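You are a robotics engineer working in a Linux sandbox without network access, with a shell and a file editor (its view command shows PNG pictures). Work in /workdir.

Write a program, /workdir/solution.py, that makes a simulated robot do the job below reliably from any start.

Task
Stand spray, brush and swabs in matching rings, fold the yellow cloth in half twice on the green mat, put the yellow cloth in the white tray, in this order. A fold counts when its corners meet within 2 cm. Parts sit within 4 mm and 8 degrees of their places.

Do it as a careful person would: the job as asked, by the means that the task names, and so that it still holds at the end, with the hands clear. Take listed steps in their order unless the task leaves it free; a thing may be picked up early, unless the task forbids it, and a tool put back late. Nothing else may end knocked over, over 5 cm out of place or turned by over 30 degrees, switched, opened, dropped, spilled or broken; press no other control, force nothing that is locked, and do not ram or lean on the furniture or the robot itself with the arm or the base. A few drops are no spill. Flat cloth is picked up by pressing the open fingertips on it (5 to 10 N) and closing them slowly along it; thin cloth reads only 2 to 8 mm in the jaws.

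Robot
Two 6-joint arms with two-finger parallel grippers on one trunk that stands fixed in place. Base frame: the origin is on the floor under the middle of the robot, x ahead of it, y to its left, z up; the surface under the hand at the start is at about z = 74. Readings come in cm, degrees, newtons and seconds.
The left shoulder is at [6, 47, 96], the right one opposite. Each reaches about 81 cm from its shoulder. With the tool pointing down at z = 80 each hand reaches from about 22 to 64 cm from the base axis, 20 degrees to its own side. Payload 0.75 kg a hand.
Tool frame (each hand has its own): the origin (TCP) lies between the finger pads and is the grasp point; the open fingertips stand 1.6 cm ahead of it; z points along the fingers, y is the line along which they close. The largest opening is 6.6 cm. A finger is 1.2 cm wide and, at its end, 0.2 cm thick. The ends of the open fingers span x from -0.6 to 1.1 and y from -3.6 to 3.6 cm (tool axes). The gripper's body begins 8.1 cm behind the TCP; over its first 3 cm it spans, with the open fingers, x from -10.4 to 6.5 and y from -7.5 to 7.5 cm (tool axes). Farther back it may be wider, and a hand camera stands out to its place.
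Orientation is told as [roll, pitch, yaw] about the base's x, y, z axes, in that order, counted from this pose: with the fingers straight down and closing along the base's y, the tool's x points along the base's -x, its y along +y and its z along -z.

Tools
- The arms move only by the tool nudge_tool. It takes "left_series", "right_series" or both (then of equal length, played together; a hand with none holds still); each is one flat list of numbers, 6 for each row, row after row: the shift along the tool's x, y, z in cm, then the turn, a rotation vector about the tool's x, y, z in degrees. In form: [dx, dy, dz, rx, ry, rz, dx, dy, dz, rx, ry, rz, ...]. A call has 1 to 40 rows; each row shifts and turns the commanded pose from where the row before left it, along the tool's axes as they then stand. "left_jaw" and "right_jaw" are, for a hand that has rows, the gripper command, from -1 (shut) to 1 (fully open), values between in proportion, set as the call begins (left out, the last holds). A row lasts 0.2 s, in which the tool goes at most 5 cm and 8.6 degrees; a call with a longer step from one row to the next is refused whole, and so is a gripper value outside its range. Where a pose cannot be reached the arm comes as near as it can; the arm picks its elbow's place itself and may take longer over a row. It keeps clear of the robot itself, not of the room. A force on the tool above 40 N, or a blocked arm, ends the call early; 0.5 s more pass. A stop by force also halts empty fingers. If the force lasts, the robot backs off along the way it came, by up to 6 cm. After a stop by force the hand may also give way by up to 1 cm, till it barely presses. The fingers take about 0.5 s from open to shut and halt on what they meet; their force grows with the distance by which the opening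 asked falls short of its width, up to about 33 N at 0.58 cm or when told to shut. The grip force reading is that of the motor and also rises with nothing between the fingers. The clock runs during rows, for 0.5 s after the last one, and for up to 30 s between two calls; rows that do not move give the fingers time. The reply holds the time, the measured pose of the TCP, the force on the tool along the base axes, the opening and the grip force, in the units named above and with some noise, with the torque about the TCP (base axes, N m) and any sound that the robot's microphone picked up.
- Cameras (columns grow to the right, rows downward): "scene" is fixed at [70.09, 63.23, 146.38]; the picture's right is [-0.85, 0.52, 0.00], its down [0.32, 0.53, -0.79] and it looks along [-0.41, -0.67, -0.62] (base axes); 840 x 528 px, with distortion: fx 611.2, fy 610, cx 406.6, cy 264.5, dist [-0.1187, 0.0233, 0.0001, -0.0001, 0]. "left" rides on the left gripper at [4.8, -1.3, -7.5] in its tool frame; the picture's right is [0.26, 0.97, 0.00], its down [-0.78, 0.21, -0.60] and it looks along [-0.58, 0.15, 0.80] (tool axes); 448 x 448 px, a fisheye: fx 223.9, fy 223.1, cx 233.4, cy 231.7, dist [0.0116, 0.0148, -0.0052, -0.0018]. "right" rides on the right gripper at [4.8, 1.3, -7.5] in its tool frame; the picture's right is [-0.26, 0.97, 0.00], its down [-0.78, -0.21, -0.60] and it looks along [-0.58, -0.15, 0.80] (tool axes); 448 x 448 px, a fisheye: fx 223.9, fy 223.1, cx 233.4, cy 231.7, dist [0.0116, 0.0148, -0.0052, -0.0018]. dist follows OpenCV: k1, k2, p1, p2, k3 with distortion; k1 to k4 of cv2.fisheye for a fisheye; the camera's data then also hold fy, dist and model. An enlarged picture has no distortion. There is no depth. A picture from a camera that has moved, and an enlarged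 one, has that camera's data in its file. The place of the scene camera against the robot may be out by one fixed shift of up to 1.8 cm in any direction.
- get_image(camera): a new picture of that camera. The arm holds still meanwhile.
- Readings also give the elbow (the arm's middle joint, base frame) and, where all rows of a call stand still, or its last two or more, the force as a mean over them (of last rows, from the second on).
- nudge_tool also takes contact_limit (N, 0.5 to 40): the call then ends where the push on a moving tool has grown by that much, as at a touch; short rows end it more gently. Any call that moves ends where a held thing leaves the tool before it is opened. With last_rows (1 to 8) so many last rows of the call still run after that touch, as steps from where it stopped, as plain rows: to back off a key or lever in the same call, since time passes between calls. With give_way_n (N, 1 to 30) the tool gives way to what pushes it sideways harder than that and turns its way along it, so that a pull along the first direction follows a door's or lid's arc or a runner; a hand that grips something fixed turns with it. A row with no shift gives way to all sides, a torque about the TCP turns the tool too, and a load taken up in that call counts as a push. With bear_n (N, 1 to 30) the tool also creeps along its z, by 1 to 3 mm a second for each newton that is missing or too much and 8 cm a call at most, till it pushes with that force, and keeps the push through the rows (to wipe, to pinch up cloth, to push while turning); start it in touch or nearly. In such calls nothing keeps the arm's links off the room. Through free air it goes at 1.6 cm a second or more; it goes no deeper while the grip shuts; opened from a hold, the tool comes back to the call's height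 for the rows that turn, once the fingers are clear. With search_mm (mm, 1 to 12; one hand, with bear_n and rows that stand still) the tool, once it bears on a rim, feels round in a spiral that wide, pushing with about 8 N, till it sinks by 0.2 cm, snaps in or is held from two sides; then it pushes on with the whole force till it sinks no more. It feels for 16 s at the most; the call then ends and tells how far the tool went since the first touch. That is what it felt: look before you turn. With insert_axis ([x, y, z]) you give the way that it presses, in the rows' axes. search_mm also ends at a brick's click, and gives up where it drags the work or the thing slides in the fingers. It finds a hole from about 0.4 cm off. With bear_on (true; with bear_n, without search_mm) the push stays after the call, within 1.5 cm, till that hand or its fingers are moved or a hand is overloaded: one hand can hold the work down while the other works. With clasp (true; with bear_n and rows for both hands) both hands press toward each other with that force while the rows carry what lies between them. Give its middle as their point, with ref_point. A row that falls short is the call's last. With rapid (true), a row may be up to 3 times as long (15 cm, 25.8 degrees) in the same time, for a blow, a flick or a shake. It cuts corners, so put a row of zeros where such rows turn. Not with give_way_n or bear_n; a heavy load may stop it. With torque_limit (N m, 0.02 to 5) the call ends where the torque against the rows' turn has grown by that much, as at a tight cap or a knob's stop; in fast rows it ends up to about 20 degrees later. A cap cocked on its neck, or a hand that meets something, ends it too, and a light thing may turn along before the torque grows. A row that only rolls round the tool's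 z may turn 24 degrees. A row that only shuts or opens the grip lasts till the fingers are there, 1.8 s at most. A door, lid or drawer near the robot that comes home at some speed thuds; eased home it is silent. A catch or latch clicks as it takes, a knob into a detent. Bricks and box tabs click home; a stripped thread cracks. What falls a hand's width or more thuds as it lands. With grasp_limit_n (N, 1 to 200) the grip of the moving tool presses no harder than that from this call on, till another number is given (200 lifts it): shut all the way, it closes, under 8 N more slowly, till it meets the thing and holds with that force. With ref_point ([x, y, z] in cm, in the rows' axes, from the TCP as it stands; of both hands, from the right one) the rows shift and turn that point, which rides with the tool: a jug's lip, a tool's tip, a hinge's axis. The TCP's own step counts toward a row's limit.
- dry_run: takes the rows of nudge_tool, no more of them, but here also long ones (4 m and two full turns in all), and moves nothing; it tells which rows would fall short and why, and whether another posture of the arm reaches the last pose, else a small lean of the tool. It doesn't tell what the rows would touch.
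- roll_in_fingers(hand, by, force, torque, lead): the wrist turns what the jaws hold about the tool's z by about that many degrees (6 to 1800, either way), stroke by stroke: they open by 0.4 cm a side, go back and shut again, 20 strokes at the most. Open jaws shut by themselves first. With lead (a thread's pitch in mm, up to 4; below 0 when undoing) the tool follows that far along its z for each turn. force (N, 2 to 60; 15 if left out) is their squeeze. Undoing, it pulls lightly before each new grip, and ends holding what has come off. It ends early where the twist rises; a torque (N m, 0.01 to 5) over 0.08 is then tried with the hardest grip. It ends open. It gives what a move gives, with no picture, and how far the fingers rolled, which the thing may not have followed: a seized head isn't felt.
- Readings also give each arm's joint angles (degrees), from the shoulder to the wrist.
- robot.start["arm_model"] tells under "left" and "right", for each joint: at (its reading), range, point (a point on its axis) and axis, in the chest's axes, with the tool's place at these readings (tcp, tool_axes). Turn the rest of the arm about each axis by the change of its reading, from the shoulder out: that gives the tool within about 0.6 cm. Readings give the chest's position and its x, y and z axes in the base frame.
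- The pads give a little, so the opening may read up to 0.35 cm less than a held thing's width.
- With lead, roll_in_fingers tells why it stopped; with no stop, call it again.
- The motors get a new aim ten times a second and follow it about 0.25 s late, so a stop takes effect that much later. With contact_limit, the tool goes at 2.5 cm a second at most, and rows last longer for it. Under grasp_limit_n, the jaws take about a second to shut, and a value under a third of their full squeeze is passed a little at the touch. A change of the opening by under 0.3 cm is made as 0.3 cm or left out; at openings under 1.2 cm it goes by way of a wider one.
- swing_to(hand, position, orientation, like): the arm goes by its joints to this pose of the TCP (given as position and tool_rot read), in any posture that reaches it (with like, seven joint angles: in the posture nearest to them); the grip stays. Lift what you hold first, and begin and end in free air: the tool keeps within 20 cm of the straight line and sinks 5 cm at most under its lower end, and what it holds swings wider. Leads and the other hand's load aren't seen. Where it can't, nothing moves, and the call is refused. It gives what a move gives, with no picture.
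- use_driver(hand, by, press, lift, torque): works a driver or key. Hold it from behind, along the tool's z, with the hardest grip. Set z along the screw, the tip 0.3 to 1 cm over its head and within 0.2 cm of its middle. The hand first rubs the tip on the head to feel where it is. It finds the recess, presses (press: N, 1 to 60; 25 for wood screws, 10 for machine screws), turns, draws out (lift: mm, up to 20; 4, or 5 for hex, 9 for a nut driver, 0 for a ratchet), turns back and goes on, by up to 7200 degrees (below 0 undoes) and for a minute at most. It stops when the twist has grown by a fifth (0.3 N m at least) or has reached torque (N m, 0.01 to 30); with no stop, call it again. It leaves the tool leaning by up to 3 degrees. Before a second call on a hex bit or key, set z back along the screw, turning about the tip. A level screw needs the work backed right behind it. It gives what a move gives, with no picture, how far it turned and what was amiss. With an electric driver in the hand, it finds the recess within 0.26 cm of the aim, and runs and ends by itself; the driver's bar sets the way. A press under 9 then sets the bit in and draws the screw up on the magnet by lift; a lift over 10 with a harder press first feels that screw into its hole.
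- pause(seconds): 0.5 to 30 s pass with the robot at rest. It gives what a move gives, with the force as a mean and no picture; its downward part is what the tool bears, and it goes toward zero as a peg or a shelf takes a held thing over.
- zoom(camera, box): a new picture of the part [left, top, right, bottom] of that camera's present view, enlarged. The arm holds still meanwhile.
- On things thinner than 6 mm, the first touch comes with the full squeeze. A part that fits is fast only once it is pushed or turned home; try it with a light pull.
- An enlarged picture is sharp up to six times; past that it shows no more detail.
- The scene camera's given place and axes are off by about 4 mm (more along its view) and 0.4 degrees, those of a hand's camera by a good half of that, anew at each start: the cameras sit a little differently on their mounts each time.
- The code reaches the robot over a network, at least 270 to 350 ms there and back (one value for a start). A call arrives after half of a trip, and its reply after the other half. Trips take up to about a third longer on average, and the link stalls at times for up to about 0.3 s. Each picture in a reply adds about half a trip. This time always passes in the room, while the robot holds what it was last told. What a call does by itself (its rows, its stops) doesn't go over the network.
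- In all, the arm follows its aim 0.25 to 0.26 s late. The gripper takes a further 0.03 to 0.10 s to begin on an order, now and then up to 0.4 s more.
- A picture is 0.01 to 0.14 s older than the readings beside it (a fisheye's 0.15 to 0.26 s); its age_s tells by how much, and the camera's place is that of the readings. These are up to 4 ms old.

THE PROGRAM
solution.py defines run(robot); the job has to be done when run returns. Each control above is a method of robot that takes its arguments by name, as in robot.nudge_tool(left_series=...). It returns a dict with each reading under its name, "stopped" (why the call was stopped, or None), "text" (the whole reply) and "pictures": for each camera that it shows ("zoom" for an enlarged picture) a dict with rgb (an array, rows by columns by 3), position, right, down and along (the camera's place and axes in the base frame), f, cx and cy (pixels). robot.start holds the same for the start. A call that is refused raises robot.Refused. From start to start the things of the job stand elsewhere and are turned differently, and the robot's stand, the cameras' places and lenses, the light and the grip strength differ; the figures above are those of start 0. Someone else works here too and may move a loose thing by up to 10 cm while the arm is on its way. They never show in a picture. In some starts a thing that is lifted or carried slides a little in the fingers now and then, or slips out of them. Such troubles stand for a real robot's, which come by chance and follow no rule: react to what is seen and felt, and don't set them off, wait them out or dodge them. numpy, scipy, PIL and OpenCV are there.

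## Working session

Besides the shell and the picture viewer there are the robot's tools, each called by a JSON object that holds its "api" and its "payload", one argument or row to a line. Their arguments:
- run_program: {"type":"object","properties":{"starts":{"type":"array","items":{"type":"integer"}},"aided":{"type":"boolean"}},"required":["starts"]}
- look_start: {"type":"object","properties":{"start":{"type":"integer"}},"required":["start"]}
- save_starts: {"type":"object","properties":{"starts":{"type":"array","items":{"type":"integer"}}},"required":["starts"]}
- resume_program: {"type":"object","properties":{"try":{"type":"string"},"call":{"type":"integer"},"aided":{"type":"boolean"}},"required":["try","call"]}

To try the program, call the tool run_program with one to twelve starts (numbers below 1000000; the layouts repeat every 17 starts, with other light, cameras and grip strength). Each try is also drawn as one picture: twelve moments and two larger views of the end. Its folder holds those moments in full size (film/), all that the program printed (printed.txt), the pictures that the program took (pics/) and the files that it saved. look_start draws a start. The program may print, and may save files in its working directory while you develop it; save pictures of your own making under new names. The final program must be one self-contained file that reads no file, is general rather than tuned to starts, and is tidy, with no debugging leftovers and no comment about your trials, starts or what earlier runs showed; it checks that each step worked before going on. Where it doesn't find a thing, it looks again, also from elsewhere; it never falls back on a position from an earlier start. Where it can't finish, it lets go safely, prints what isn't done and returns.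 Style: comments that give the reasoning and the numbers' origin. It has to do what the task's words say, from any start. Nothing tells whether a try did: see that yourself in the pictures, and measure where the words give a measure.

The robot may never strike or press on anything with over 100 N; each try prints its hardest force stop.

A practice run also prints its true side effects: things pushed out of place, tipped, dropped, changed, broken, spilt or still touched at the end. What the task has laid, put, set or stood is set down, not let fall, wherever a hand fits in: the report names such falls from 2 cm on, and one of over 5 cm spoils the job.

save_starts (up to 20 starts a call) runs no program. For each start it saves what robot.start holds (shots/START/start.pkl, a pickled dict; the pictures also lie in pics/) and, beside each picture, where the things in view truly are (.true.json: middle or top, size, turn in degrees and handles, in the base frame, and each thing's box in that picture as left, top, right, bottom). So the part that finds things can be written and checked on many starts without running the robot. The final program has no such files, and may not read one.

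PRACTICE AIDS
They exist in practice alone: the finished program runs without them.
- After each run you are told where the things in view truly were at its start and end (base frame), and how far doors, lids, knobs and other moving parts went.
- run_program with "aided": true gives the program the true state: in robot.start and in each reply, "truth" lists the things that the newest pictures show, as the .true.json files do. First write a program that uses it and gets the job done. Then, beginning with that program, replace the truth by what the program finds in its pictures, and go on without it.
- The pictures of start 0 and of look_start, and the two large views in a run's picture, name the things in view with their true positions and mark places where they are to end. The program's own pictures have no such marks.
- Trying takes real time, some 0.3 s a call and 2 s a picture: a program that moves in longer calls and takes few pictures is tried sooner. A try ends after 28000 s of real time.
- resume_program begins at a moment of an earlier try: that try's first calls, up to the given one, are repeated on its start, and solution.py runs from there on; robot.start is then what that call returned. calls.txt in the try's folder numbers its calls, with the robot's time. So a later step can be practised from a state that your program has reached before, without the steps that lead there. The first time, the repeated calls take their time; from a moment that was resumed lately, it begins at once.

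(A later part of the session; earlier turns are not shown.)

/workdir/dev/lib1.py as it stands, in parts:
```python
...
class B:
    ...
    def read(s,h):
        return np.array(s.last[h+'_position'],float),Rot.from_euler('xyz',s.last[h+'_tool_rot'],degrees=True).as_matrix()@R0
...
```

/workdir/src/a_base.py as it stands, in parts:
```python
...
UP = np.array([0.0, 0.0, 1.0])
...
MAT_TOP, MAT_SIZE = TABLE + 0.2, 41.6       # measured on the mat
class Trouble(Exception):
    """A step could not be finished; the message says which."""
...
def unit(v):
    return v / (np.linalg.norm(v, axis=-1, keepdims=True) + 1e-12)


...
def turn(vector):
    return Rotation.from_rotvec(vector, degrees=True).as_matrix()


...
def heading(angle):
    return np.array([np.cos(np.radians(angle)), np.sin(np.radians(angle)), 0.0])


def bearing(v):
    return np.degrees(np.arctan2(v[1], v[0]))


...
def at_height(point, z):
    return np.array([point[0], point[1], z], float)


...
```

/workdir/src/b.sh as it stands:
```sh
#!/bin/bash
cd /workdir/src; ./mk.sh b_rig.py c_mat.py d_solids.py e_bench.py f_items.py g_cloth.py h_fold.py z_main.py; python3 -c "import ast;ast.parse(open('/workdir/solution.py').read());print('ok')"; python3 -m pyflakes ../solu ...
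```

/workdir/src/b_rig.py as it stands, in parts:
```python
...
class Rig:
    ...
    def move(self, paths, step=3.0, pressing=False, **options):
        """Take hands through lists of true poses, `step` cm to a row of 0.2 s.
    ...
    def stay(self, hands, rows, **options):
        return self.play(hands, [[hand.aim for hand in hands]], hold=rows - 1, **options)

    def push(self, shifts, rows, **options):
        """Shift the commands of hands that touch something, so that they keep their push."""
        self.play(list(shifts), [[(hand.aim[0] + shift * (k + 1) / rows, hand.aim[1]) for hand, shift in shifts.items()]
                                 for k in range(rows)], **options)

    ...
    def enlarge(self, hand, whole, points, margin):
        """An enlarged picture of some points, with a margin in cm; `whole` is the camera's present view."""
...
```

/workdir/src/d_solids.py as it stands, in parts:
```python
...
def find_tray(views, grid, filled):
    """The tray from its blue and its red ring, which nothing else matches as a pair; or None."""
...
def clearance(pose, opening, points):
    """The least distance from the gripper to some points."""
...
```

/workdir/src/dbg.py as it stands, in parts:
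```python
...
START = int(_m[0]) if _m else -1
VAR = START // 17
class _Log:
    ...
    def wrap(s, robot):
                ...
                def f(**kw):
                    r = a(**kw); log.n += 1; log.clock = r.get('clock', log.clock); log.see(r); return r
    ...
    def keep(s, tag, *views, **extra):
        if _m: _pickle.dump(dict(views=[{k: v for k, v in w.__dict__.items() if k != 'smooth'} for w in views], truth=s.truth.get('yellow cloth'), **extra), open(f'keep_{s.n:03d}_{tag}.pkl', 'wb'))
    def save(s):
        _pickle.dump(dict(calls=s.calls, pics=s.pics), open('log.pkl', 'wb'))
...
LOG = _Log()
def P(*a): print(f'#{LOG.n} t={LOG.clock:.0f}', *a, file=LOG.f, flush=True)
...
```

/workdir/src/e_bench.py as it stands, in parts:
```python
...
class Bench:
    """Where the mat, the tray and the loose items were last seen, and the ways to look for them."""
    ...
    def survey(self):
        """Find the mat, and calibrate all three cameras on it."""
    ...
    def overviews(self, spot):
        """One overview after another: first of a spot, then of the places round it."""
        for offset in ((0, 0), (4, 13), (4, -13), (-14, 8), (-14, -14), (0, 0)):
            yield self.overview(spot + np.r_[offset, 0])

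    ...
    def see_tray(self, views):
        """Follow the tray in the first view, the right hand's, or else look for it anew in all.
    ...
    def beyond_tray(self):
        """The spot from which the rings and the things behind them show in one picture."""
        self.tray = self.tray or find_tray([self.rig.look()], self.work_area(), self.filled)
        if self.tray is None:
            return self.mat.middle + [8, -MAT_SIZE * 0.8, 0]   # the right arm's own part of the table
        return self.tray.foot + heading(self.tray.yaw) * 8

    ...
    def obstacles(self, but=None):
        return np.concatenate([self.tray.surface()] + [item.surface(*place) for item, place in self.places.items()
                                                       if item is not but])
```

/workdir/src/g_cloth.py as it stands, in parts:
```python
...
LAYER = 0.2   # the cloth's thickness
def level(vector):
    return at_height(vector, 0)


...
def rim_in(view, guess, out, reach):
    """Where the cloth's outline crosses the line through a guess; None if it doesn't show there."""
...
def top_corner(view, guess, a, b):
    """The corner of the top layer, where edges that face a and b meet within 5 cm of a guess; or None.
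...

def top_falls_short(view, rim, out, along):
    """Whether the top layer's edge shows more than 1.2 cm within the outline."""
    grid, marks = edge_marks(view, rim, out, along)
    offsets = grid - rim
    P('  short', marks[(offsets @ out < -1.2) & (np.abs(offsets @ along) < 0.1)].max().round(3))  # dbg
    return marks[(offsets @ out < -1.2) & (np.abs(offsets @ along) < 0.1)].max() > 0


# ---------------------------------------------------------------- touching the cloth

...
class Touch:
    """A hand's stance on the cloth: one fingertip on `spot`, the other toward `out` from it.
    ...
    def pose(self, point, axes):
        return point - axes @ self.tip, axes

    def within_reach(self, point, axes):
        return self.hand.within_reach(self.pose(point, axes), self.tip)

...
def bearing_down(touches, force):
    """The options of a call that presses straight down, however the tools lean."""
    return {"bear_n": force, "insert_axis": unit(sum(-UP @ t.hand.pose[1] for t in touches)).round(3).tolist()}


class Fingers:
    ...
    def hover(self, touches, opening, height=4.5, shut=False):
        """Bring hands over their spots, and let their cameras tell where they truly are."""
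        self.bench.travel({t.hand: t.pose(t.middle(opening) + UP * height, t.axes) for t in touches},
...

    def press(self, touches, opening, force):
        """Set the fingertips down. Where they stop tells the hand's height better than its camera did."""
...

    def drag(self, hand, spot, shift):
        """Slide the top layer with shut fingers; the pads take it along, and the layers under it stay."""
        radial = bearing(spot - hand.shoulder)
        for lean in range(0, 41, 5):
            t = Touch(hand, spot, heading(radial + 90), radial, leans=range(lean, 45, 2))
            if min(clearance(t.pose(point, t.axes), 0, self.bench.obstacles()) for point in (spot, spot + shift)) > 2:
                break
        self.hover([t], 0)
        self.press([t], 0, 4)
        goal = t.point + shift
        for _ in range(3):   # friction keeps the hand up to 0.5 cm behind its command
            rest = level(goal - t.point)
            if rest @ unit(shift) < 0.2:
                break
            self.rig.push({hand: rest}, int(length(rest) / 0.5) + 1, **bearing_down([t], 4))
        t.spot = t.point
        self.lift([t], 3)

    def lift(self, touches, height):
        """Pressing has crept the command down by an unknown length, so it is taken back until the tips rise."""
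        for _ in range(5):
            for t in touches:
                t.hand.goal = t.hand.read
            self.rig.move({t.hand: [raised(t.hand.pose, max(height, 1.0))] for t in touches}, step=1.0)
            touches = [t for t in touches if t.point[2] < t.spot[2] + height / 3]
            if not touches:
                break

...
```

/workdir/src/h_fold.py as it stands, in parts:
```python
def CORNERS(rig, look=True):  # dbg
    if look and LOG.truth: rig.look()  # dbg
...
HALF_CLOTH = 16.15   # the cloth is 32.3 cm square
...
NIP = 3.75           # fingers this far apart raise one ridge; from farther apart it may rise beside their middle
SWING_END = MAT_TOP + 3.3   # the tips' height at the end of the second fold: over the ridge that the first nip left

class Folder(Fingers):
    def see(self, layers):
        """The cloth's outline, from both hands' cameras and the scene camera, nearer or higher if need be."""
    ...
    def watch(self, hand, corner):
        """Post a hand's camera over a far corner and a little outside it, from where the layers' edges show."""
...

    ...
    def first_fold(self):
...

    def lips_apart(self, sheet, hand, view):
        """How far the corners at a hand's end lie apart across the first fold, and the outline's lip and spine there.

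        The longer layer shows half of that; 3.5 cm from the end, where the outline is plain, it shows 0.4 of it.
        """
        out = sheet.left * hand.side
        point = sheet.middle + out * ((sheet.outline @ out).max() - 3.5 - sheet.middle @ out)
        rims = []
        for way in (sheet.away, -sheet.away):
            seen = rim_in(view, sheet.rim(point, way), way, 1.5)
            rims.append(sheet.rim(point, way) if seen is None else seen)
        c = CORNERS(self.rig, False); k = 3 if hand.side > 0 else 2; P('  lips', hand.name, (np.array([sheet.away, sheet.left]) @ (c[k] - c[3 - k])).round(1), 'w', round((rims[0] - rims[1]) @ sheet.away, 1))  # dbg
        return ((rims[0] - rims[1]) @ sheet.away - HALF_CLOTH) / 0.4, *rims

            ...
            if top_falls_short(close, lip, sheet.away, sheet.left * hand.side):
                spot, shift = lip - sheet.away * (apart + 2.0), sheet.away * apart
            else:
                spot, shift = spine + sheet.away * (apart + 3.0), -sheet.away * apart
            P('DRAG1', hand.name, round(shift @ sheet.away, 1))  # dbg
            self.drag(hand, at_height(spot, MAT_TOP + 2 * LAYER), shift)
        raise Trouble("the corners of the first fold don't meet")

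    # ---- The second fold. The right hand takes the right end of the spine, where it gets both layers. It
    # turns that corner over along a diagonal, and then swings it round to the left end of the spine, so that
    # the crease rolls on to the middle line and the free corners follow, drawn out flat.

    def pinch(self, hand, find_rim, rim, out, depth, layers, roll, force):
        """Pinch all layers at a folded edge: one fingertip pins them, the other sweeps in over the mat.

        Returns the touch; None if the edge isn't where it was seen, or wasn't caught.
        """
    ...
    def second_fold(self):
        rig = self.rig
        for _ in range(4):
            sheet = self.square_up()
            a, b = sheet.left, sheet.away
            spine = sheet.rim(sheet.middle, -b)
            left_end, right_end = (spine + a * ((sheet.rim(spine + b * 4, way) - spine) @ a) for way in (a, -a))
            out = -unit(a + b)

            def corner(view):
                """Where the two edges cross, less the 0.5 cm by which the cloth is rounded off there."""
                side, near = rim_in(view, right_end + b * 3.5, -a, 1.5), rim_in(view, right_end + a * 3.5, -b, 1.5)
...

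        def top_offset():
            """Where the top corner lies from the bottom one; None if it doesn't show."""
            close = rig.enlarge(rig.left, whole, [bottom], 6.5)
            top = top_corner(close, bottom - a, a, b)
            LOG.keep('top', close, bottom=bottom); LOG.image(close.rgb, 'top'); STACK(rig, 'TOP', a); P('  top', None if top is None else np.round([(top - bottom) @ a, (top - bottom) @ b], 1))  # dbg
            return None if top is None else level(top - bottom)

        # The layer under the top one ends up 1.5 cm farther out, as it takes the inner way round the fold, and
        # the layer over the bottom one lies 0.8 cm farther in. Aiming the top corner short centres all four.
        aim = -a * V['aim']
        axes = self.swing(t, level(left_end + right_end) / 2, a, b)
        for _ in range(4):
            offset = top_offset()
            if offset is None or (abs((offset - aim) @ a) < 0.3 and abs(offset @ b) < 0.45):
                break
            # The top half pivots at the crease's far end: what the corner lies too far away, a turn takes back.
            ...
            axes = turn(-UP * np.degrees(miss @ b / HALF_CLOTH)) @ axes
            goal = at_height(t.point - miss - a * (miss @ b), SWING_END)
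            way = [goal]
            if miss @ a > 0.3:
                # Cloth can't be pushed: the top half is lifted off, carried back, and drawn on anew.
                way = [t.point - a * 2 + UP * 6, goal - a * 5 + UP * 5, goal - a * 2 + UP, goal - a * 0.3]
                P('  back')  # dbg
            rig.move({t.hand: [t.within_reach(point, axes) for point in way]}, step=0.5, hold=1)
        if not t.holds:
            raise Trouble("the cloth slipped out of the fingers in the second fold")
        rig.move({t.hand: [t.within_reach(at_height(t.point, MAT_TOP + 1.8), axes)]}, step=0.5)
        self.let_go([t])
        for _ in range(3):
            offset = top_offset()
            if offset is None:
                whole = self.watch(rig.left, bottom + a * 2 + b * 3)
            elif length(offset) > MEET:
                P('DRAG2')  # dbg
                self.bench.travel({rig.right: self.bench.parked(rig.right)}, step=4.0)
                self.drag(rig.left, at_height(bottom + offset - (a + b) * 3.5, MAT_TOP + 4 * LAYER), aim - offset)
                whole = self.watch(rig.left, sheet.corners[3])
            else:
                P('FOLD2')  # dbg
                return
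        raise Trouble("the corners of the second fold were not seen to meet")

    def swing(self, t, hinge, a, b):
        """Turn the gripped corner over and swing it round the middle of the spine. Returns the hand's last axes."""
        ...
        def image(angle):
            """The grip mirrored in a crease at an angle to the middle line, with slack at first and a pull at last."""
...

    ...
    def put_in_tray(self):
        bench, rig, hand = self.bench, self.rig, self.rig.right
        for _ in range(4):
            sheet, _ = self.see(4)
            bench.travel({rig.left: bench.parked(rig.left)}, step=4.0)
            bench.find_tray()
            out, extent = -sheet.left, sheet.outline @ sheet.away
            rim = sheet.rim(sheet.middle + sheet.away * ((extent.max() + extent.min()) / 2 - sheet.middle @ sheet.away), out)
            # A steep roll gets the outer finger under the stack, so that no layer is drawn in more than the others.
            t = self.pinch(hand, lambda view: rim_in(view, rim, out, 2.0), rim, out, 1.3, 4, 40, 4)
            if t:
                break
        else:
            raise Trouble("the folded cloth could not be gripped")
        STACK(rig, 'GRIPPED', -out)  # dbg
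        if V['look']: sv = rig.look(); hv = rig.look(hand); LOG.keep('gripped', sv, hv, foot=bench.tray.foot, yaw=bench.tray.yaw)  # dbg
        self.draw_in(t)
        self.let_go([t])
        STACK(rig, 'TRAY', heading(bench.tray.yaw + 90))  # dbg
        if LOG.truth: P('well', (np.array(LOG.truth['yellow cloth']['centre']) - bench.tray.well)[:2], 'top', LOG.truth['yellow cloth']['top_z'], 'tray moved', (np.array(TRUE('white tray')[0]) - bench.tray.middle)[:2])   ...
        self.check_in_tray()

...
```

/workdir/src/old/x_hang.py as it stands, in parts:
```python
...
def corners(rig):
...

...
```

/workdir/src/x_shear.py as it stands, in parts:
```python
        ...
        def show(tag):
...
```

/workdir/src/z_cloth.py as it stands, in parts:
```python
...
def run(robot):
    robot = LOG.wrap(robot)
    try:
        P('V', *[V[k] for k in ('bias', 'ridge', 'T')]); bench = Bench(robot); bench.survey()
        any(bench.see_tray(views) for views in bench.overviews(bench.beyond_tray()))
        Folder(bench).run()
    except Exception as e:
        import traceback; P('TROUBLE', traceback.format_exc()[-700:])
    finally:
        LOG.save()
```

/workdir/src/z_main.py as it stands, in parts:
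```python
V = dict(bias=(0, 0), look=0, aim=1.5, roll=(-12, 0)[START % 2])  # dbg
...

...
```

```bash
cd /workdir/src; cp h_fold.py old/h_fold_045.py; cp g_cloth.py old/g_cloth_045.py; python3 - <<'E'
s=open('h_fold.py').read()
a=s.index('    def lips_apart'); b=s.index('    # ---- The second fold.')
s=s[:a]+'''    def lips(self, sheet, hand, wide):
        """The top corner at a hand's end of the first fold, and the spine there. None if the corner doesn't show.

        Also returns how far that corner lies within the outline's side, and how far beyond the bottom layer.
        """
        out, away, corner = sheet.left * hand.side, sheet.away, sheet.corners[3 if hand.side > 0 else 2]
        close = self.rig.enlarge(hand, self.watch(hand, corner), [corner - out - away], 6)
        top = top_corner(close, corner, out, away)
        LOG.image(close.rgb, 'lip'); LOG.keep('lip_' + hand.name, close, corner=corner, out=out, away=away)  # dbg
        if top is None:
            P('  lips', hand.name, None)  # dbg
            return None

        def rim(view, point, way):
            seen = rim_in(view, sheet.rim(point, way), way, 1.5)
            return sheet.rim(point, way) if seen is None else seen

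        within, short = ((rim(close, top - other * 2, way) - top) @ way for way, other in ((out, away), (away, out)))
        # A top layer that is too long hides the bottom one, but it makes the fold wider by half of its excess.
        lip, spine = (rim(wide, corner - out * 3.5 - away * 8, way) for way in (away, -away))
        excess = 2 * ((lip - spine) @ away - HALF_CLOTH - 0.1)   # the crease bulges by 0.1 cm
        c = CORNERS(self.rig); k = 3 if hand.side > 0 else 2; P('  lips', hand.name, (np.array([sheet.left, sheet.away]) @ (c[k] - c[3 - k])).round(1), np.round([within, short, excess], 1))  # dbg
        return top, spine, within, -short if short > 0.4 else excess * (excess > 1.1)

    def square_up(self):
        """Check the first fold, and slide its top layer to rights. Returns the cloth as it then lies."""
        for rounds_left in range(7, -1, -1):
            sheet, views = self.see(2)
            ends = [self.lips(sheet, hand, view) for hand, view in zip(self.rig.hands, views)]
            if None in ends:
                continue
            tops, spines, within, beyond = zip(*ends)
            # The cloth is no true square: folded straight, its top layer lies about 0.75 cm to the right.
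            miss = LEAD - (within[1] - within[0])
            good = max(np.abs(beyond)) < 0.8 and abs(miss) < 0.55
            if good or (rounds_left < 3 and max(np.hypot(beyond, miss)) < 1.5):
                return sheet
            # The cloth buckles ahead of a finger, so it is always drawn from the side that it is to go to.
            if max(beyond) > 0:
                strokes = {hand: (spine + sheet.away * (excess + 3), -sheet.away * excess)
                           for hand, spine, excess in zip(self.rig.hands, spines, beyond) if excess}
            else:
                # The corners go half as far again as fingers that stand 3 cm within them.
                strokes = {hand: (top - (sheet.left * hand.side + sheet.away) * 3,
                                  sheet.left * miss / V['pg'] - sheet.away * excess)
                           for hand, top, excess in zip(self.rig.hands, tops, beyond)}
            P('DRAG1', *[(h.name[0], (np.array([sheet.left, sheet.away]) @ s[1]).round(1)) for h, s in strokes.items()])  # dbg
            self.drag(strokes, 2)
        raise Trouble("the corners of the first fold don't meet")

'''+s[b:]
s=s.replace('''SWING_END =''','''# In the second fold the inner layer ends up 0.75 cm beyond the outer one. Half of that is taken up beforehand,
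# by laying the first fold's top layer to the left, and the other half by stopping the second fold short.
LEAD = 0.37
SWING_END =''')
a=s.index('        # The layer under the top one ends up'); b=s.index('        if not t.holds:\n            raise Trouble("the cloth slipped')
s=s[:a]+'''        aim = -a * LEAD
        axes = self.swing(t, level(left_end + right_end) / 2, a, b)
        for _ in range(7):
            offset = top_offset()
            if offset is None or ((offset - aim) @ a > -0.4 and abs(offset @ b) < 0.45):
                break
            # The corner goes up to 1.6 times as far as the hand, and cloth can be drawn on but not pushed back.
            miss = 0.6 * (offset - aim - a * max((offset - aim) @ a, 0))
            # The top half pivots at the crease's far end: what the corner lies too far away, a turn takes back.
            axes = turn(-UP * np.degrees(miss @ b / HALF_CLOTH)) @ axes
            goal = at_height(t.point - miss - a * (miss @ b), SWING_END)
            rig.move({t.hand: [t.within_reach(goal, axes)]}, step=0.5, hold=1)
'''+s[b:]
s=s.replace('''                self.drag(rig.left, at_height(bottom + offset - (a + b) * 3.5, MAT_TOP + 4 * LAYER), aim - offset)''','''                self.drag({rig.left: (bottom + offset - (a + b) * 3.5, aim - offset)}, 4)''')
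s=s.replace('''        for _ in range(4):
            sheet, _ = self.see(4)''','''        # A steep roll gets the outer finger under the stack, so that no layer is drawn in more than the others.
        # If that catches nothing, the grip goes deeper and flatter.
        for depth, roll, force in ((1.3, 40, 4), (1.6, 30, 5), (2.0, 20, 6), (2.4, 12, 7), (2.9, 10, 7)):
            sheet, _ = self.see(4)''')
s=s.replace('''            # A steep roll gets the outer finger under the stack, so that no layer is drawn in more than the others.
            t = self.pinch(hand, lambda view: rim_in(view, rim, out, 2.0), rim, out, 1.3, 4, 40, 4)''','''            t = self.pinch(hand, lambda view: rim_in(view, rim, out, 2.0), rim, out, depth, 4, roll, force)''')
open('h_fold.py','w').write(s)
s=open('g_cloth.py').read()
a=s.index('def top_falls_short'); b=s.index('# ---------------------------------------------------------------- touching')
s=s[:a]+s[b:]
a=s.index('    def drag('); b=s.index('    def lift(')
s=s[:a]+'''    def drag(self, strokes, layers):
        """Slide the top layer with shut fingers, by a (spot, shift) for each hand; the layers under it stay."""
        touches = []
        for hand, (spot, shift) in strokes.items():
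            spot, radial = at_height(spot, MAT_TOP + layers * LAYER), bearing(spot - hand.shoulder)
            for lean in range(0, 41, 5):
                t = Touch(hand, spot, heading(radial + 90), radial, leans=range(lean, 45, 2))
                if min(clearance(t.pose(p, t.axes), 0, self.bench.obstacles()) for p in (spot, spot + shift)) > 2:
                    break
            touches.append(t)
        self.hover(touches, 0)
        self.press(touches, 0, 4)
        goals = {t: t.point + strokes[t.hand][1] for t in touches}
        for _ in range(3):   # friction keeps a hand up to 0.5 cm behind its command
            rest = {t.hand: level(goal - t.point) for t, goal in goals.items()}
            most = max(rest[hand] @ unit(shift) for hand, (_, shift) in strokes.items())
            if most < 0.15:
                break
            self.rig.push(rest, int(most / 0.5) + 1, **bearing_down(touches, 4))
            P('  dragged', *[(t.point - goals[t])[:2].round(1) for t in touches])  # dbg
        for t in touches:
            t.spot = t.point
        self.lift(touches, 3)

'''+s[b:]
open('g_cloth.py','w').write(s)
open('z_cloth.py','w').write('''V = dict(bias=((0, 0), (0, 0), (-1.3, 0), (0, 1.3), (0, 0), (1.3, 1.3), (-1.3, -1.3), (1.3, -1.3))[VAR % 8], look=0, roll=(-12, 0)[START % 2], pg=1.5)
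def run(robot):
    robot = LOG.wrap(robot)
    bench = Bench(robot); f = Folder(bench); rig = bench.rig
    try:
        P('V', V['bias']); bench.survey()
        bench.find_tray()
        any(bench.see_tray(views) for views in bench.overviews(bench.beyond_tray()))
        f.first_fold(); f.second_fold(); f.put_in_tray()
    except Trouble as trouble:
        P('Trouble', trouble)
    except Exception:
        import traceback; P('Error', traceback.format_exc()[-900:].replace('\\n', ' '))
    LOG.save()
'''.replace("        any(bench.see_tray(views) for views in bench.overviews(bench.beyond_tray()))\n",""))
E
cat > c.sh <<'E'
#!/bin/bash
cd /workdir/src; ./mk.sh b_rig.py c_mat.py d_solids.py e_bench.py f_items.py g_cloth.py h_fold.py z_cloth.py
E
chmod +x c.sh; ./c.sh; sed -i 's/^V = dict.*/V = dict(bias=(0, 0), look=0, pg=1.5, roll=(-12, 0)[START % 2])  # dbg/' z_main.py
```

```text
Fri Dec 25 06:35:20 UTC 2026
```

{"api": "run_program", "payload": {
  "starts": [544,563,582,601,620,639,658,677,696,698,717,736],
  "aided": true
}}

```text
start 544: the program ran to its end; ended at 239 s after 139 calls; force stops 0; side effects: none; picture: runs/046_start544/film.png
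truly, at the start (base frame, cm): screen spray middle [61.4, -45.0, 79.6], turned 40.0 degrees; dust brush middle [69.0, -16.5, 78.2], turned 88.0 degrees; swab tube middle [67.9, -31.0, 78.0], turned -88.0 degrees; yellow cloth middle [46.0, 7.0, 74.3], its own corners [[27.6, 22.0, 74.3], [31.1, -10.2, 74.3], [63.3, -7.4, 74.3], [59.8, 24.8, 74.3]], 100% lying open; green mat top [47.3, 8.0, 74.2], turned 90.0 degrees; white tray top [39.1, -25.0, 74.4], turned 90.0 degrees; minus contact middle [35.6, -83.1, 75.5], turned -90.0 degrees; bridge contact middle [42.2, -83.1, 75.5], turned -90.0 degrees; contact rest middle [44.8, -85.5, 74.5], turned -90.0 degrees; lower battery shell middle [44.8, -64.0, 74.6], turned -90.0 degrees; white tray middle [41.8, -25.0, 75.7], turned -90.0 degrees; upper battery shell middle [56.3, -64.0, 74.7], turned -90.0 degrees; battery cell middle [34.8, -43.0, 75.5], turned -90.0 degrees; battery cell middle [38.8, -43.0, 75.5], turned 90.0 degrees
truly, at the end (base frame, cm): screen spray middle [61.4, -45.0, 79.6], turned 40.0 degrees; dust brush middle [69.0, -16.5, 78.2], turned 88.0 degrees; swab tube middle [67.9, -31.0, 78.0], turned -88.0 degrees; yellow cloth middle [39.0, -23.8, 74.9], its own corners [[46.8, -16.4, 74.5], [47.2, -17.2, 74.9], [47.0, -15.4, 74.9], [46.2, -16.1, 74.6]], 28% lying open; green mat top [47.3, 8.0, 74.2], turned 90.0 degrees; white tray top [39.1, -25.0, 74.4], turned 90.0 degrees; white tray middle [41.8, -25.0, 75.7], turned -90.0 degrees; battery cell middle [50.8, -43.0, 75.5], turned -90.0 degrees; battery cell middle [46.8, -43.0, 75.5], turned -90.0 degrees; battery cell middle [54.8, -43.0, 75.5], turned 90.0 degrees; battery cell middle [42.8, -43.0, 75.5], turned 90.0 degrees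; cell rest middle [44.8, -43.0, 74.5], turned -90.0 degrees; battery cell middle [38.8, -43.0, 75.5], turned 90.0 degrees; battery cell middle [34.8, -43.0, 75.5], turned -90.0 degrees; port board middle [48.8, 58.8, 75.6], turned -90.0 degrees; loudspeaker middle [54.7, 58.8, 75.7], turned -90.0 degrees

start 563: the program ran to its end; ended at 231 s after 148 calls; force stops 0; side effects: none; picture: runs/046_start563/film.png
truly, at the start (base frame, cm): screen spray middle [71.4, -23.9, 79.6], turned 0.0 degrees; dust brush middle [58.7, -35.9, 78.2], turned -178.0 degrees; swab tube middle [58.8, -26.3, 78.0], turned -145.0 degrees; yellow cloth middle [50.5, -1.5, 74.3], its own corners [[31.9, 13.1, 74.3], [35.9, -18.9, 74.3], [68.0, -15.5, 74.3], [64.0, 16.5, 74.3]], 100% lying open; green mat top [47.3, -2.0, 74.2], turned 90.0 degrees; white tray top [39.1, -35.0, 74.4], turned 90.0 degrees; white tray middle [41.8, -35.0, 75.7], turned -90.0 degrees; battery cell middle [38.8, -53.0, 75.5], turned 90.0 degrees; battery cell middle [42.8, -53.0, 75.5], turned 90.0 degrees; battery cell middle [34.8, -53.0, 75.5], turned -90.0 degrees; battery cell middle [46.8, -53.0, 75.5], turned -90.0 degrees; cell rest middle [44.8, -53.0, 74.5], turned -90.0 degrees; battery cell middle [50.8, -53.0, 75.5], turned -90.0 degrees; battery cell middle [54.8, -53.0, 75.5], turned 90.0 degrees
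truly, at the end (base frame, cm): screen spray middle [71.4, -23.9, 79.6], turned 0.0 degrees; dust brush middle [58.7, -35.9, 78.2], turned -178.0 degrees; swab tube middle [58.8, -26.3, 78.0], turned -145.0 degrees; yellow cloth middle [38.0, -34.1, 74.9], its own corners [[46.1, -27.9, 74.5], [45.7, -25.7, 74.7], [46.0, -25.2, 74.5], [45.7, -27.5, 74.6]], 29% lying open; green mat top [47.3, -2.0, 74.2], turned 90.0 degrees; white tray top [39.1, -35.0, 74.4], turned 90.0 degrees; white tray middle [41.8, -35.0, 75.7], turned -90.0 degrees; battery cell middle [50.8, -53.0, 75.5], turned -90.0 degrees; battery cell middle [46.8, -53.0, 75.5], turned -90.0 degrees; battery cell middle [54.8, -53.0, 75.5], turned 90.0 degrees; battery cell middle [42.8, -53.0, 75.5], turned 90.0 degrees; cell rest middle [44.8, -53.0, 74.5], turned -90.0 degrees; battery cell middle [38.8, -53.0, 75.5], turned 90.0 degrees; battery cell middle [34.8, -53.0, 75.5], turned -90.0 degrees; port board middle [48.8, 48.8, 75.6], turned -90.0 degrees; loudspeaker middle [54.7, 48.8, 75.7], turned -90.0 degrees

start 582: the program ran to its end; ended at 260 s after 158 calls; force stops 0; side effects: none; picture: runs/046_start582/film.png
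truly, at the start (base frame, cm): screen spray middle [63.7, -40.5, 79.6], turned -136.0 degrees; dust brush middle [59.7, -25.6, 78.2], turned -145.0 degrees; swab tube middle [68.8, -22.5, 78.0], turned -136.0 degrees; yellow cloth middle [47.5, 6.2, 74.3], its own corners [[29.7, 21.9, 74.3], [32.0, -10.4, 74.3], [64.2, -8.8, 74.3], [62.0, 23.4, 74.3]], 100% lying open; green mat top [47.3, 3.0, 74.2], turned 90.0 degrees; white tray top [39.1, -30.0, 74.4], turned 90.0 degrees; minus contact middle [35.6, -88.1, 75.5], turned -90.0 degrees; bridge contact middle [42.2, -88.1, 75.5], turned -90.0 degrees; lower battery shell middle [44.8, -69.0, 74.6], turned -90.0 degrees; contact rest middle [44.8, -90.5, 74.5], turned -90.0 degrees; battery cell middle [34.8, -48.0, 75.5], turned -90.0 degrees; upper battery shell middle [56.3, -69.0, 74.7], turned -90.0 degrees; white tray middle [41.8, -30.0, 75.7], turned -90.0 degrees; battery cell middle [38.8, -48.0, 75.5], turned 90.0 degrees; battery cell middle [42.8, -48.0, 75.5], turned 90.0 degrees
truly, at the end (base frame, cm): screen spray middle [63.7, -40.5, 79.6], turned -136.0 degrees; dust brush middle [59.7, -25.6, 78.2], turned -145.0 degrees; swab tube middle [68.8, -22.5, 78.0], turned -136.0 degrees; yellow cloth middle [38.0, -28.5, 75.0], its own corners [[45.9, -21.0, 74.5], [46.2, -22.5, 75.0], [46.2, -20.4, 75.0], [45.9, -21.1, 74.7]], 27% lying open; green mat top [47.3, 3.0, 74.2], turned 90.0 degrees; white tray top [39.1, -30.0, 74.4], turned 90.0 degrees; white tray middle [41.8, -30.0, 75.7], turned -90.0 degrees; battery cell middle [50.8, -48.0, 75.5], turned -90.0 degrees; battery cell middle [46.8, -48.0, 75.5], turned -90.0 degrees; battery cell middle [54.8, -48.0, 75.5], turned 90.0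 degrees; battery cell middle [42.8, -48.0, 75.5], turned 90.0 degrees; cell rest middle [44.8, -48.0, 74.5], turned -90.0 degrees; battery cell middle [38.8, -48.0, 75.5], turned 90.0 degrees; battery cell middle [34.8, -48.0, 75.5], turned -90.0 degrees; port board middle [48.8, 53.8, 75.6], turned -90.0 degrees; loudspeaker middle [54.7, 53.8, 75.7], turned -90.0 degrees

start 601: the program ran to its end; ended at 203 s after 122 calls; force stops 0; side effects: none; picture: runs/046_start601/film.png
truly, at the start (base frame, cm): screen spray middle [61.7, -24.2, 79.6], turned 8.0 degrees; dust brush middle [62.6, -29.8, 78.2], turned 40.0 degrees; swab tube middle [70.8, -25.1, 78.0], turned -26.0 degrees; yellow cloth middle [49.1, 4.6, 74.3], its own corners [[30.7, 19.5, 74.3], [34.2, -12.6, 74.3], [66.4, -9.7, 74.3], [62.9, 22.4, 74.3]], 100% lying open; green mat top [47.3, 8.0, 74.2], turned 90.0 degrees; white tray top [39.1, -25.0, 74.4], turned 90.0 degrees; battery cell middle [34.8, -43.0, 75.5], turned -90.0 degrees; white tray middle [41.8, -25.0, 75.7], turned -90.0 degrees; battery cell middle [38.8, -43.0, 75.5], turned 90.0 degrees; battery cell middle [42.8, -43.0, 75.5], turned 90.0 degrees; battery cell middle [46.8, -43.0, 75.5], turned -90.0 degrees; cell rest middle [44.8, -43.0, 74.5], turned -90.0 degrees; battery cell middle [50.8, -43.0, 75.5], turned -90.0 degrees; battery cell middle [54.8, -43.0, 75.5], turned 90.0 degrees
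truly, at the end (base frame, cm): screen spray middle [61.7, -24.2, 79.6], turned 8.0 degrees; dust brush middle [62.6, -29.8, 78.2], turned 40.0 degrees; swab tube middle [70.8, -25.1, 78.0], turned -26.0 degrees; yellow cloth middle [37.7, -23.8, 74.9], its own corners [[45.7, -16.3, 74.5], [45.8, -16.7, 74.9], [44.8, -15.1, 76.2], [45.3, -16.9, 74.7]], 28% lying open; green mat top [47.3, 8.0, 74.2], turned 90.0 degrees; white tray top [39.1, -25.0, 74.4], turned 90.0 degrees; white tray middle [41.8, -25.0, 75.7], turned -90.0 degrees; battery cell middle [46.8, -43.0, 75.5], turned -90.0 degrees; battery cell middle [50.8, -43.0, 75.5], turned -90.0 degrees; battery cell middle [42.8, -43.0, 75.5], turned 90.0 degrees; battery cell middle [54.8, -43.0, 75.5], turned 90.0 degrees; cell rest middle [44.8, -43.0, 74.5], turned -90.0 degrees; battery cell middle [38.8, -43.0, 75.5], turned 90.0 degrees; battery cell middle [34.8, -43.0, 75.5], turned -90.0 degrees; port board middle [48.8, 58.8, 75.6], turned -90.0 degrees; loudspeaker middle [54.7, 58.8, 75.7], turned -90.0 degrees

start 620: the program ran to its end; ended at 194 s after 119 calls; force stops 0; side effects: none; picture: runs/046_start620/film.png
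truly, at the start (base frame, cm): screen spray middle [59.1, -27.2, 79.6], turned 175.0 degrees; dust brush middle [71.4, -20.6, 78.2], turned 16.0 degrees; swab tube middle [63.8, -17.4, 78.0], turned 33.0 degrees; yellow cloth middle [46.0, 5.9, 74.3], its own corners [[28.0, 21.4, 74.3], [30.7, -10.8, 74.3], [62.9, -8.9, 74.3], [60.3, 23.3, 74.3]], 100% lying open; green mat top [47.3, 8.0, 74.2], turned 90.0 degrees; white tray top [39.1, -25.0, 74.4], turned 90.0 degrees; white tray middle [41.8, -25.0, 75.7], turned -90.0 degrees; battery cell middle [34.8, -43.0, 75.5], turned -90.0 degrees; battery cell middle [38.8, -43.0, 75.5], turned 90.0 degrees; battery cell middle [42.8, -43.0, 75.5], turned 90.0 degrees; battery cell middle [46.8, -43.0, 75.5], turned -90.0 degrees; cell rest middle [44.8, -43.0, 74.5], turned -90.0 degrees; battery cell middle [50.8, -43.0, 75.5], turned -90.0 degrees; battery cell middle [54.8, -43.0, 75.5], turned 90.0 degrees
truly, at the end (base frame, cm): screen spray middle [59.1, -27.2, 79.6], turned 175.0 degrees; dust brush middle [71.4, -20.6, 78.2], turned 16.0 degrees; swab tube middle [63.8, -17.4, 78.0], turned 33.0 degrees; yellow cloth middle [37.9, -24.3, 74.9], its own corners [[46.2, -17.7, 74.5], [46.2, -17.8, 75.0], [46.3, -16.4, 74.9], [46.1, -17.8, 74.7]], 27% lying open; green mat top [47.3, 8.0, 74.2], turned 90.0 degrees; white tray top [39.1, -25.0, 74.4], turned 90.0 degrees; white tray middle [41.8, -25.0, 75.7], turned -90.0 degrees; battery cell middle [50.8, -43.0, 75.5], turned -90.0 degrees; battery cell middle [46.8, -43.0, 75.5], turned -90.0 degrees; battery cell middle [54.8, -43.0, 75.5], turned 90.0 degrees; battery cell middle [42.8, -43.0, 75.5], turned 90.0 degrees; cell rest middle [44.8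, -43.0, 74.5], turned -90.0 degrees; battery cell middle [38.8, -43.0, 75.5], turned 90.0 degrees; battery cell middle [34.8, -43.0, 75.5], turned -90.0 degrees; port board middle [48.8, 58.8, 75.6], turned -90.0 degrees; loudspeaker middle [54.7, 58.8, 75.7], turned -90.0 degrees

start 639: the program ran to its end; ended at 229 s after 138 calls; force stops 0; side effects: none; picture: runs/046_start639/film.png
truly, at the start (base frame, cm): screen spray middle [68.1, -14.7, 79.6], turned 152.0 degrees; dust brush middle [72.3, -28.3, 78.2], turned -13.0 degrees; swab tube middle [62.2, -30.9, 78.0], turned -96.0 degrees; yellow cloth middle [45.4, 7.4, 74.3], its own corners [[27.6, 23.0, 74.3], [29.9, -9.2, 74.3], [62.2, -7.6, 74.3], [59.8, 24.7, 74.3]], 100% lying open; green mat top [47.3, 8.0, 74.2], turned 90.0 degrees; white tray top [39.1, -25.0, 74.4], turned 90.0 degrees; minus contact middle [35.6, -83.1, 75.5], turned -90.0 degrees; bridge contact middle [42.2, -83.1, 75.5], turned -90.0 degrees; contact rest middle [44.8, -85.5, 74.5], turned -90.0 degrees; lower battery shell middle [44.8, -64.0, 74.6], turned -90.0 degrees; white tray middle [41.8, -25.0, 75.7], turned -90.0 degrees; upper battery shell middle [56.3, -64.0, 74.7], turned -90.0 degrees; battery cell middle [34.8, -43.0, 75.5], turned -90.0 degrees
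truly, at the end (base frame, cm): screen spray middle [68.1, -14.7, 79.6], turned 152.0 degrees; dust brush middle [72.3, -28.3, 78.2], turned -13.0 degrees; swab tube middle [62.2, -30.9, 78.0], turned -96.0 degrees; yellow cloth middle [38.7, -24.6, 74.8], its own corners [[46.5, -17.0, 74.5], [46.7, -17.3, 74.9], [46.6, -16.4, 74.8], [45.8, -17.2, 74.7]], 26% lying open; green mat top [47.3, 8.0, 74.2], turned 90.0 degrees; white tray top [39.1, -25.0, 74.4], turned 90.0 degrees; white tray middle [41.8, -25.0, 75.7], turned -90.0 degrees; battery cell middle [50.8, -43.0, 75.5], turned -90.0 degrees; battery cell middle [46.8, -43.0, 75.5], turned -90.0 degrees; battery cell middle [54.8, -43.0, 75.5], turned 90.0 degrees; battery cell middle [42.8, -43.0, 75.5], turned 90.0 degrees; cell rest middle [44.8, -43.0, 74.5], turned -90.0 degrees; battery cell middle [38.8, -43.0, 75.5], turned 90.0 degrees; battery cell middle [34.8, -43.0, 75.5], turned -90.0 degrees; port board middle [48.8, 58.8, 75.6], turned -90.0 degrees; loudspeaker middle [54.7, 58.8, 75.7], turned -90.0 degrees

start 658: the program ran to its end; ended at 290 s after 188 calls; force stops 0; side effects: none; picture: runs/046_start658/film.png
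truly, at the start (base frame, cm): screen spray middle [67.5, -30.7, 79.6], turned 66.0 degrees; dust brush middle [62.3, -31.6, 78.2], turned 88.0 degrees; swab tube middle [62.9, -17.7, 78.0], turned 175.0 degrees; yellow cloth middle [49.0, 7.6, 74.3], its own corners [[30.0, 21.7, 74.3], [34.9, -10.2, 74.3], [66.9, -5.9, 74.3], [62.0, 26.0, 74.3]], 100% lying open; green mat top [47.3, 8.0, 74.2], turned 90.0 degrees; white tray top [39.1, -25.0, 74.4], turned 90.0 degrees; minus contact middle [35.6, -83.1, 75.5], turned -90.0 degrees; bridge contact middle [42.2, -83.1, 75.5], turned -90.0 degrees; contact rest middle [44.8, -85.5, 74.5], turned -90.0 degrees; lower battery shell middle [44.8, -64.0, 74.6], turned -90.0 degrees; white tray middle [41.8, -25.0, 75.7], turned -90.0 degrees
truly, at the end (base frame, cm): screen spray middle [67.5, -30.7, 79.6], turned 66.0 degrees; dust brush middle [62.3, -31.6, 78.2], turned 88.0 degrees; swab tube middle [62.9, -17.7, 78.0], turned 175.0 degrees; yellow cloth middle [39.6, 5.1, 74.6], its own corners [[47.2, 21.2, 74.3], [43.7, -10.1, 74.3], [43.5, -12.4, 74.3], [53.1, 18.0, 74.3]], 54% lying open; white tray top [39.1, -25.0, 74.4], turned 90.0 degrees; white tray middle [41.8, -25.0, 75.7], turned -90.0 degrees; battery cell middle [42.8, -43.0, 75.5], turned 90.0 degrees; battery cell middle [38.8, -43.0, 75.5], turned 90.0 degrees; cell rest middle [44.8, -43.0, 74.5], turned -90.0 degrees; battery cell middle [46.8, -43.0, 75.5], turned -90.0 degrees; battery cell middle [34.8, -43.0, 75.5], turned -90.0 degrees; battery cell middle [50.8, -43.0, 75.5], turned -90.0 degrees; battery cell middle [54.8, -43.0, 75.5], turned 90.0 degrees; port board middle [48.8, 58.8, 75.6], turned -90.0 degrees

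start 677: the program ran to its end; ended at 128 s after 112 calls; force stops 0; side effects: none; picture: runs/046_start677/film.png
truly, at the start (base frame, cm): screen spray middle [63.2, -22.2, 79.6], turned 116.0 degrees; dust brush middle [67.5, -30.3, 78.2], turned -115.0 degrees; swab tube middle [58.8, -28.6, 78.0], turned 77.0 degrees; yellow cloth middle [46.5, 6.3, 74.3], its own corners [[28.2, 21.4, 74.3], [31.5, -10.8, 74.3], [63.7, -8.2, 74.3], [60.4, 24.0, 74.3]], 100% lying open; green mat top [47.3, 8.0, 74.2], turned 90.0 degrees; white tray top [39.1, -25.0, 74.4], turned 90.0 degrees; minus contact middle [35.6, -83.1, 75.5], turned -90.0 degrees; bridge contact middle [42.2, -83.1, 75.5], turned -90.0 degrees; contact rest middle [44.8, -85.5, 74.5], turned -90.0 degrees; lower battery shell middle [44.8, -64.0, 74.6], turned -90.0 degrees; upper battery shell middle [56.3, -64.0, 74.7], turned -90.0 degrees
truly, at the end (base frame, cm): screen spray middle [63.2, -22.2, 79.6], turned 116.0 degrees; dust brush middle [67.5, -30.3, 78.2], turned -115.0 degrees; swab tube middle [58.8, -28.6, 78.0], turned 77.0 degrees; yellow cloth middle [37.9, 5.3, 74.4], its own corners [[46.8, 20.7, 74.3], [43.5, -11.6, 74.3], [47.0, -9.6, 74.3], [43.9, 22.6, 74.3]], 54% lying open; green mat top [47.3, 8.0, 74.2], turned 90.0 degrees; white tray top [39.1, -25.0, 74.4], turned 90.0 degrees; white tray middle [41.8, -25.0, 75.7], turned -90.0 degrees; battery cell middle [50.8, -43.0, 75.5], turned -90.0 degrees; battery cell middle [54.8, -43.0, 75.5], turned 90.0 degrees; battery cell middle [46.8, -43.0, 75.5], turned -90.0 degrees; battery cell middle [42.8, -43.0, 75.5], turned 90.0 degrees; cell rest middle [44.8, -43.0, 74.5], turned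 -90.0 degrees; link strip middle [59.3, 63.4, 75.6], turned -90.0 degrees; battery cell middle [38.8, -43.0, 75.5], turned 90.0 degrees; loudspeaker middle [54.7, 58.8, 75.7], turned -90.0 degrees; battery cell middle [34.8, -43.0, 75.5], turned -90.0 degrees

start 696: the program ran to its end; ended at 216 s after 124 calls; force stops 0; side effects: none; picture: runs/046_start696/film.png
truly, at the start (base frame, cm): screen spray middle [60.2, -24.7, 79.6], turned 162.0 degrees; dust brush middle [66.1, -20.2, 78.2], turned 82.0 degrees; swab tube middle [71.7, -24.4, 78.0], turned -24.0 degrees; yellow cloth middle [45.5, 6.0, 74.3], its own corners [[27.3, 21.2, 74.3], [30.4, -11.0, 74.3], [62.6, -8.6, 74.3], [59.5, 23.6, 74.3]], 100% lying open; green mat top [47.3, 8.0, 74.2], turned 90.0 degrees; white tray top [39.1, -25.0, 74.4], turned 90.0 degrees; white tray middle [41.8, -25.0, 75.7], turned -90.0 degrees; battery cell middle [46.8, -43.0, 75.5], turned -90.0 degrees; battery cell middle [42.8, -43.0, 75.5], turned 90.0 degrees; battery cell middle [50.8, -43.0, 75.5], turned -90.0 degrees; battery cell middle [38.8, -43.0, 75.5], turned 90.0 degrees; cell rest middle [44.8, -43.0, 74.5], turned -90.0 degrees; battery cell middle [54.8, -43.0, 75.5], turned 90.0 degrees; battery cell middle [34.8, -43.0, 75.5], turned -90.0 degrees; lower battery shell middle [44.8, -64.0, 74.6], turned -90.0 degrees; upper battery shell middle [56.3, -64.0, 74.7], turned -90.0 degrees
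truly, at the end (base frame, cm): screen spray middle [60.2, -24.7, 79.6], turned 162.0 degrees; dust brush middle [66.1, -20.2, 78.2], turned 82.0 degrees; swab tube middle [71.7, -24.4, 78.0], turned -24.0 degrees; yellow cloth middle [38.1, -23.7, 74.9], its own corners [[45.3, -15.8, 74.5], [45.6, -15.7, 75.0], [45.1, -15.1, 76.1], [45.0, -16.4, 74.7]], 27% lying open; green mat top [47.3, 8.0, 74.2], turned 90.0 degrees; white tray top [39.1, -25.0, 74.4], turned 90.0 degrees; white tray middle [41.8, -25.0, 75.7], turned -90.0 degrees; battery cell middle [50.8, -43.0, 75.5], turned -90.0 degrees; battery cell middle [46.8, -43.0, 75.5], turned -90.0 degrees; battery cell middle [54.8, -43.0, 75.5], turned 90.0 degrees; battery cell middle [42.8, -43.0, 75.5], turned 90.0 degrees; cell rest middle [44.8, -43.0, 74.5], turned -90.0 degrees; battery cell middle [38.8, -43.0, 75.5], turned 90.0 degrees; battery cell middle [34.8, -43.0, 75.5], turned -90.0 degrees; port board middle [48.8, 58.8, 75.6], turned -90.0 degrees; loudspeaker middle [54.7, 58.8, 75.7], turned -90.0 degrees

start 698: the program ran to its end; ended at 199 s after 117 calls; force stops 0; side effects: none; picture: runs/046_start698/film.png
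truly, at the start (base frame, cm): screen spray middle [67.2, -24.3, 79.6], turned -13.0 degrees; dust brush middle [61.3, -25.3, 78.2], turned -84.0 degrees; swab tube middle [62.6, -31.8, 78.0], turned 173.0 degrees; yellow cloth middle [46.0, 10.0, 74.3], its own corners [[29.5, 27.0, 74.3], [29.3, -5.4, 74.3], [61.6, -6.2, 74.3], [61.8, 26.1, 74.3]], 100% lying open; green mat top [47.3, 8.0, 74.2], turned 90.0 degrees; white tray top [39.1, -25.0, 74.4], turned 90.0 degrees; minus contact middle [35.6, -83.1, 75.5], turned -90.0 degrees; bridge contact middle [42.2, -83.1, 75.5], turned -90.0 degrees; contact rest middle [44.8, -85.5, 74.5], turned -90.0 degrees; lower battery shell middle [44.8, -64.0, 74.6], turned -90.0 degrees; upper battery shell middle [56.3, -64.0, 74.7], turned -90.0 degrees; white tray middle [41.8, -25.0, 75.7], turned -90.0 degrees; battery cell middle [34.8, -43.0, 75.5], turned -90.0 degrees; battery cell middle [38.8, -43.0, 75.5], turned 90.0 degrees
truly, at the end (base frame, cm): screen spray middle [67.2, -24.3, 79.6], turned -13.0 degrees; dust brush middle [61.3, -25.3, 78.2], turned -84.0 degrees; swab tube middle [62.6, -31.8, 78.0], turned 173.0 degrees; yellow cloth middle [39.6, -24.6, 74.9], its own corners [[47.7, -17.7, 74.5], [47.6, -17.6, 74.9], [47.5, -16.1, 74.9], [47.7, -17.9, 74.7]], 28% lying open; green mat top [47.3, 8.0, 74.2], turned 90.0 degrees; white tray top [39.1, -25.0, 74.4], turned 90.0 degrees; white tray middle [41.8, -25.0, 75.7], turned -90.0 degrees; battery cell middle [50.8, -43.0, 75.5], turned -90.0 degrees; battery cell middle [46.8, -43.0, 75.5], turned -90.0 degrees; battery cell middle [54.8, -43.0, 75.5], turned 90.0 degrees; battery cell middle [42.8, -43.0, 75.5], turned 90.0 degrees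; cell rest middle [44.8, -43.0, 74.5], turned -90.0 degrees; battery cell middle [38.8, -43.0, 75.5], turned 90.0 degrees; battery cell middle [34.8, -43.0, 75.5], turned -90.0 degrees; port board middle [48.8, 58.8, 75.6], turned -90.0 degrees; loudspeaker middle [54.7, 58.8, 75.7], turned -90.0 degrees

start 717: the program ran to its end; ended at 325 s after 208 calls; force stops 0; side effects: none; picture: runs/046_start717/film.png
truly, at the start (base frame, cm): screen spray middle [63.0, -22.0, 79.6], turned 85.0 degrees; dust brush middle [58.3, -20.8, 78.2], turned 3.0 degrees; swab tube middle [67.3, -28.1, 78.0], turned 127.0 degrees; yellow cloth middle [45.0, 7.6, 74.3], its own corners [[26.8, 22.7, 74.3], [30.0, -9.4, 74.3], [62.2, -6.9, 74.3], [58.9, 25.3, 74.3]], 100% lying open; green mat top [47.3, 8.0, 74.2], turned 90.0 degrees; white tray top [39.1, -25.0, 74.4], turned 90.0 degrees; white tray middle [41.8, -25.0, 75.7], turned -90.0 degrees; battery cell middle [42.8, -43.0, 75.5], turned 90.0 degrees; battery cell middle [46.8, -43.0, 75.5], turned -90.0 degrees; battery cell middle [38.8, -43.0, 75.5], turned 90.0 degrees; battery cell middle [50.8, -43.0, 75.5], turned -90.0 degrees; cell rest middle [44.8, -43.0, 74.5], turned -90.0 degrees; battery cell middle [34.8, -43.0, 75.5], turned -90.0 degrees; battery cell middle [54.8, -43.0, 75.5], turned 90.0 degrees; lower battery shell middle [44.8, -64.0, 74.6], turned -90.0 degrees; upper battery shell middle [56.3, -64.0, 74.7], turned -90.0 degrees
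truly, at the end (base frame, cm): screen spray middle [63.0, -22.0, 79.6], turned 85.0 degrees; dust brush middle [58.3, -20.8, 78.2], turned 3.0 degrees; swab tube middle [67.3, -28.1, 78.0], turned 127.0 degrees; yellow cloth middle [38.2, -24.1, 74.8], its own corners [[45.1, -16.6, 74.5], [46.0, -17.4, 75.0], [46.4, -15.2, 74.5], [46.2, -16.8, 74.5]], 30% lying open; green mat top [47.3, 8.0, 74.2], turned 90.0 degrees; white tray top [39.1, -25.0, 74.4], turned 90.0 degrees; white tray middle [41.8, -25.0, 75.7], turned -90.0 degrees; battery cell middle [46.8, -43.0, 75.5], turned -90.0 degrees; battery cell middle [50.8, -43.0, 75.5], turned -90.0 degrees; battery cell middle [42.8, -43.0, 75.5], turned 90.0 degrees; battery cell middle [54.8, -43.0, 75.5], turned 90.0 degrees; cell rest middle [44.8, -43.0, 74.5], turned -90.0 degrees; battery cell middle [38.8, -43.0, 75.5], turned 90.0 degrees; battery cell middle [34.8, -43.0, 75.5], turned -90.0 degrees; port board middle [48.8, 58.8, 75.6], turned -90.0 degrees; loudspeaker middle [54.7, 58.8, 75.7], turned -90.0 degrees

start 736: the program ran to its end; ended at 197 s after 117 calls; force stops 0; side effects: none; picture: runs/046_start736/film.png
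truly, at the start (base frame, cm): screen spray middle [72.9, -24.1, 79.6], turned 88.0 degrees; dust brush middle [60.4, -28.3, 78.2], turned -36.0 degrees; swab tube middle [61.7, -41.7, 78.0], turned 133.0 degrees; yellow cloth middle [48.7, -3.0, 74.3], its own corners [[29.2, 10.5, 74.3], [35.2, -21.3, 74.3], [67.0, -16.0, 74.3], [61.1, 15.8, 74.3]], 100% lying open; green mat top [47.3, -2.0, 74.2], turned 90.0 degrees; white tray top [39.1, -35.0, 74.4], turned 90.0 degrees; white tray middle [41.8, -35.0, 75.7], turned -90.0 degrees; battery cell middle [38.8, -53.0, 75.5], turned 90.0 degrees; battery cell middle [42.8, -53.0, 75.5], turned 90.0 degrees; battery cell middle [34.8, -53.0, 75.5], turned -90.0 degrees; battery cell middle [46.8, -53.0, 75.5], turned -90.0 degrees; cell rest middle [44.8, -53.0, 74.5], turned -90.0 degrees; battery cell middle [50.8, -53.0, 75.5], turned -90.0 degrees; battery cell middle [54.8, -53.0, 75.5], turned 90.0 degrees
truly, at the end (base frame, cm): screen spray middle [72.9, -24.1, 79.6], turned 88.0 degrees; dust brush middle [60.4, -28.3, 78.2], turned -36.0 degrees; swab tube middle [61.7, -41.7, 78.0], turned 133.0 degrees; yellow cloth middle [38.7, -34.9, 74.9], its own corners [[46.3, -27.4, 74.5], [46.7, -27.7, 74.9], [46.5, -26.2, 75.0], [46.1, -27.5, 74.7]], 27% lying open; green mat top [47.3, -2.0, 74.2], turned 90.0 degrees; white tray top [39.1, -35.0, 74.4], turned 90.0 degrees; white tray middle [41.8, -35.0, 75.7], turned -90.0 degrees; battery cell middle [50.8, -53.0, 75.5], turned -90.0 degrees; battery cell middle [46.8, -53.0, 75.5], turned -90.0 degrees; battery cell middle [54.8, -53.0, 75.5], turned 90.0 degrees; battery cell middle [42.8, -53.0, 75.5], turned 90.0 degrees; cell rest middle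 [44.8, -53.0, 74.5], turned -90.0 degrees; battery cell middle [38.8, -53.0, 75.5], turned 90.0 degrees; battery cell middle [34.8, -53.0, 75.5], turned -90.0 degrees; port board middle [48.8, 48.8, 75.6], turned -90.0 degrees; loudspeaker middle [54.7, 48.8, 75.7], turned -90.0 degrees
```

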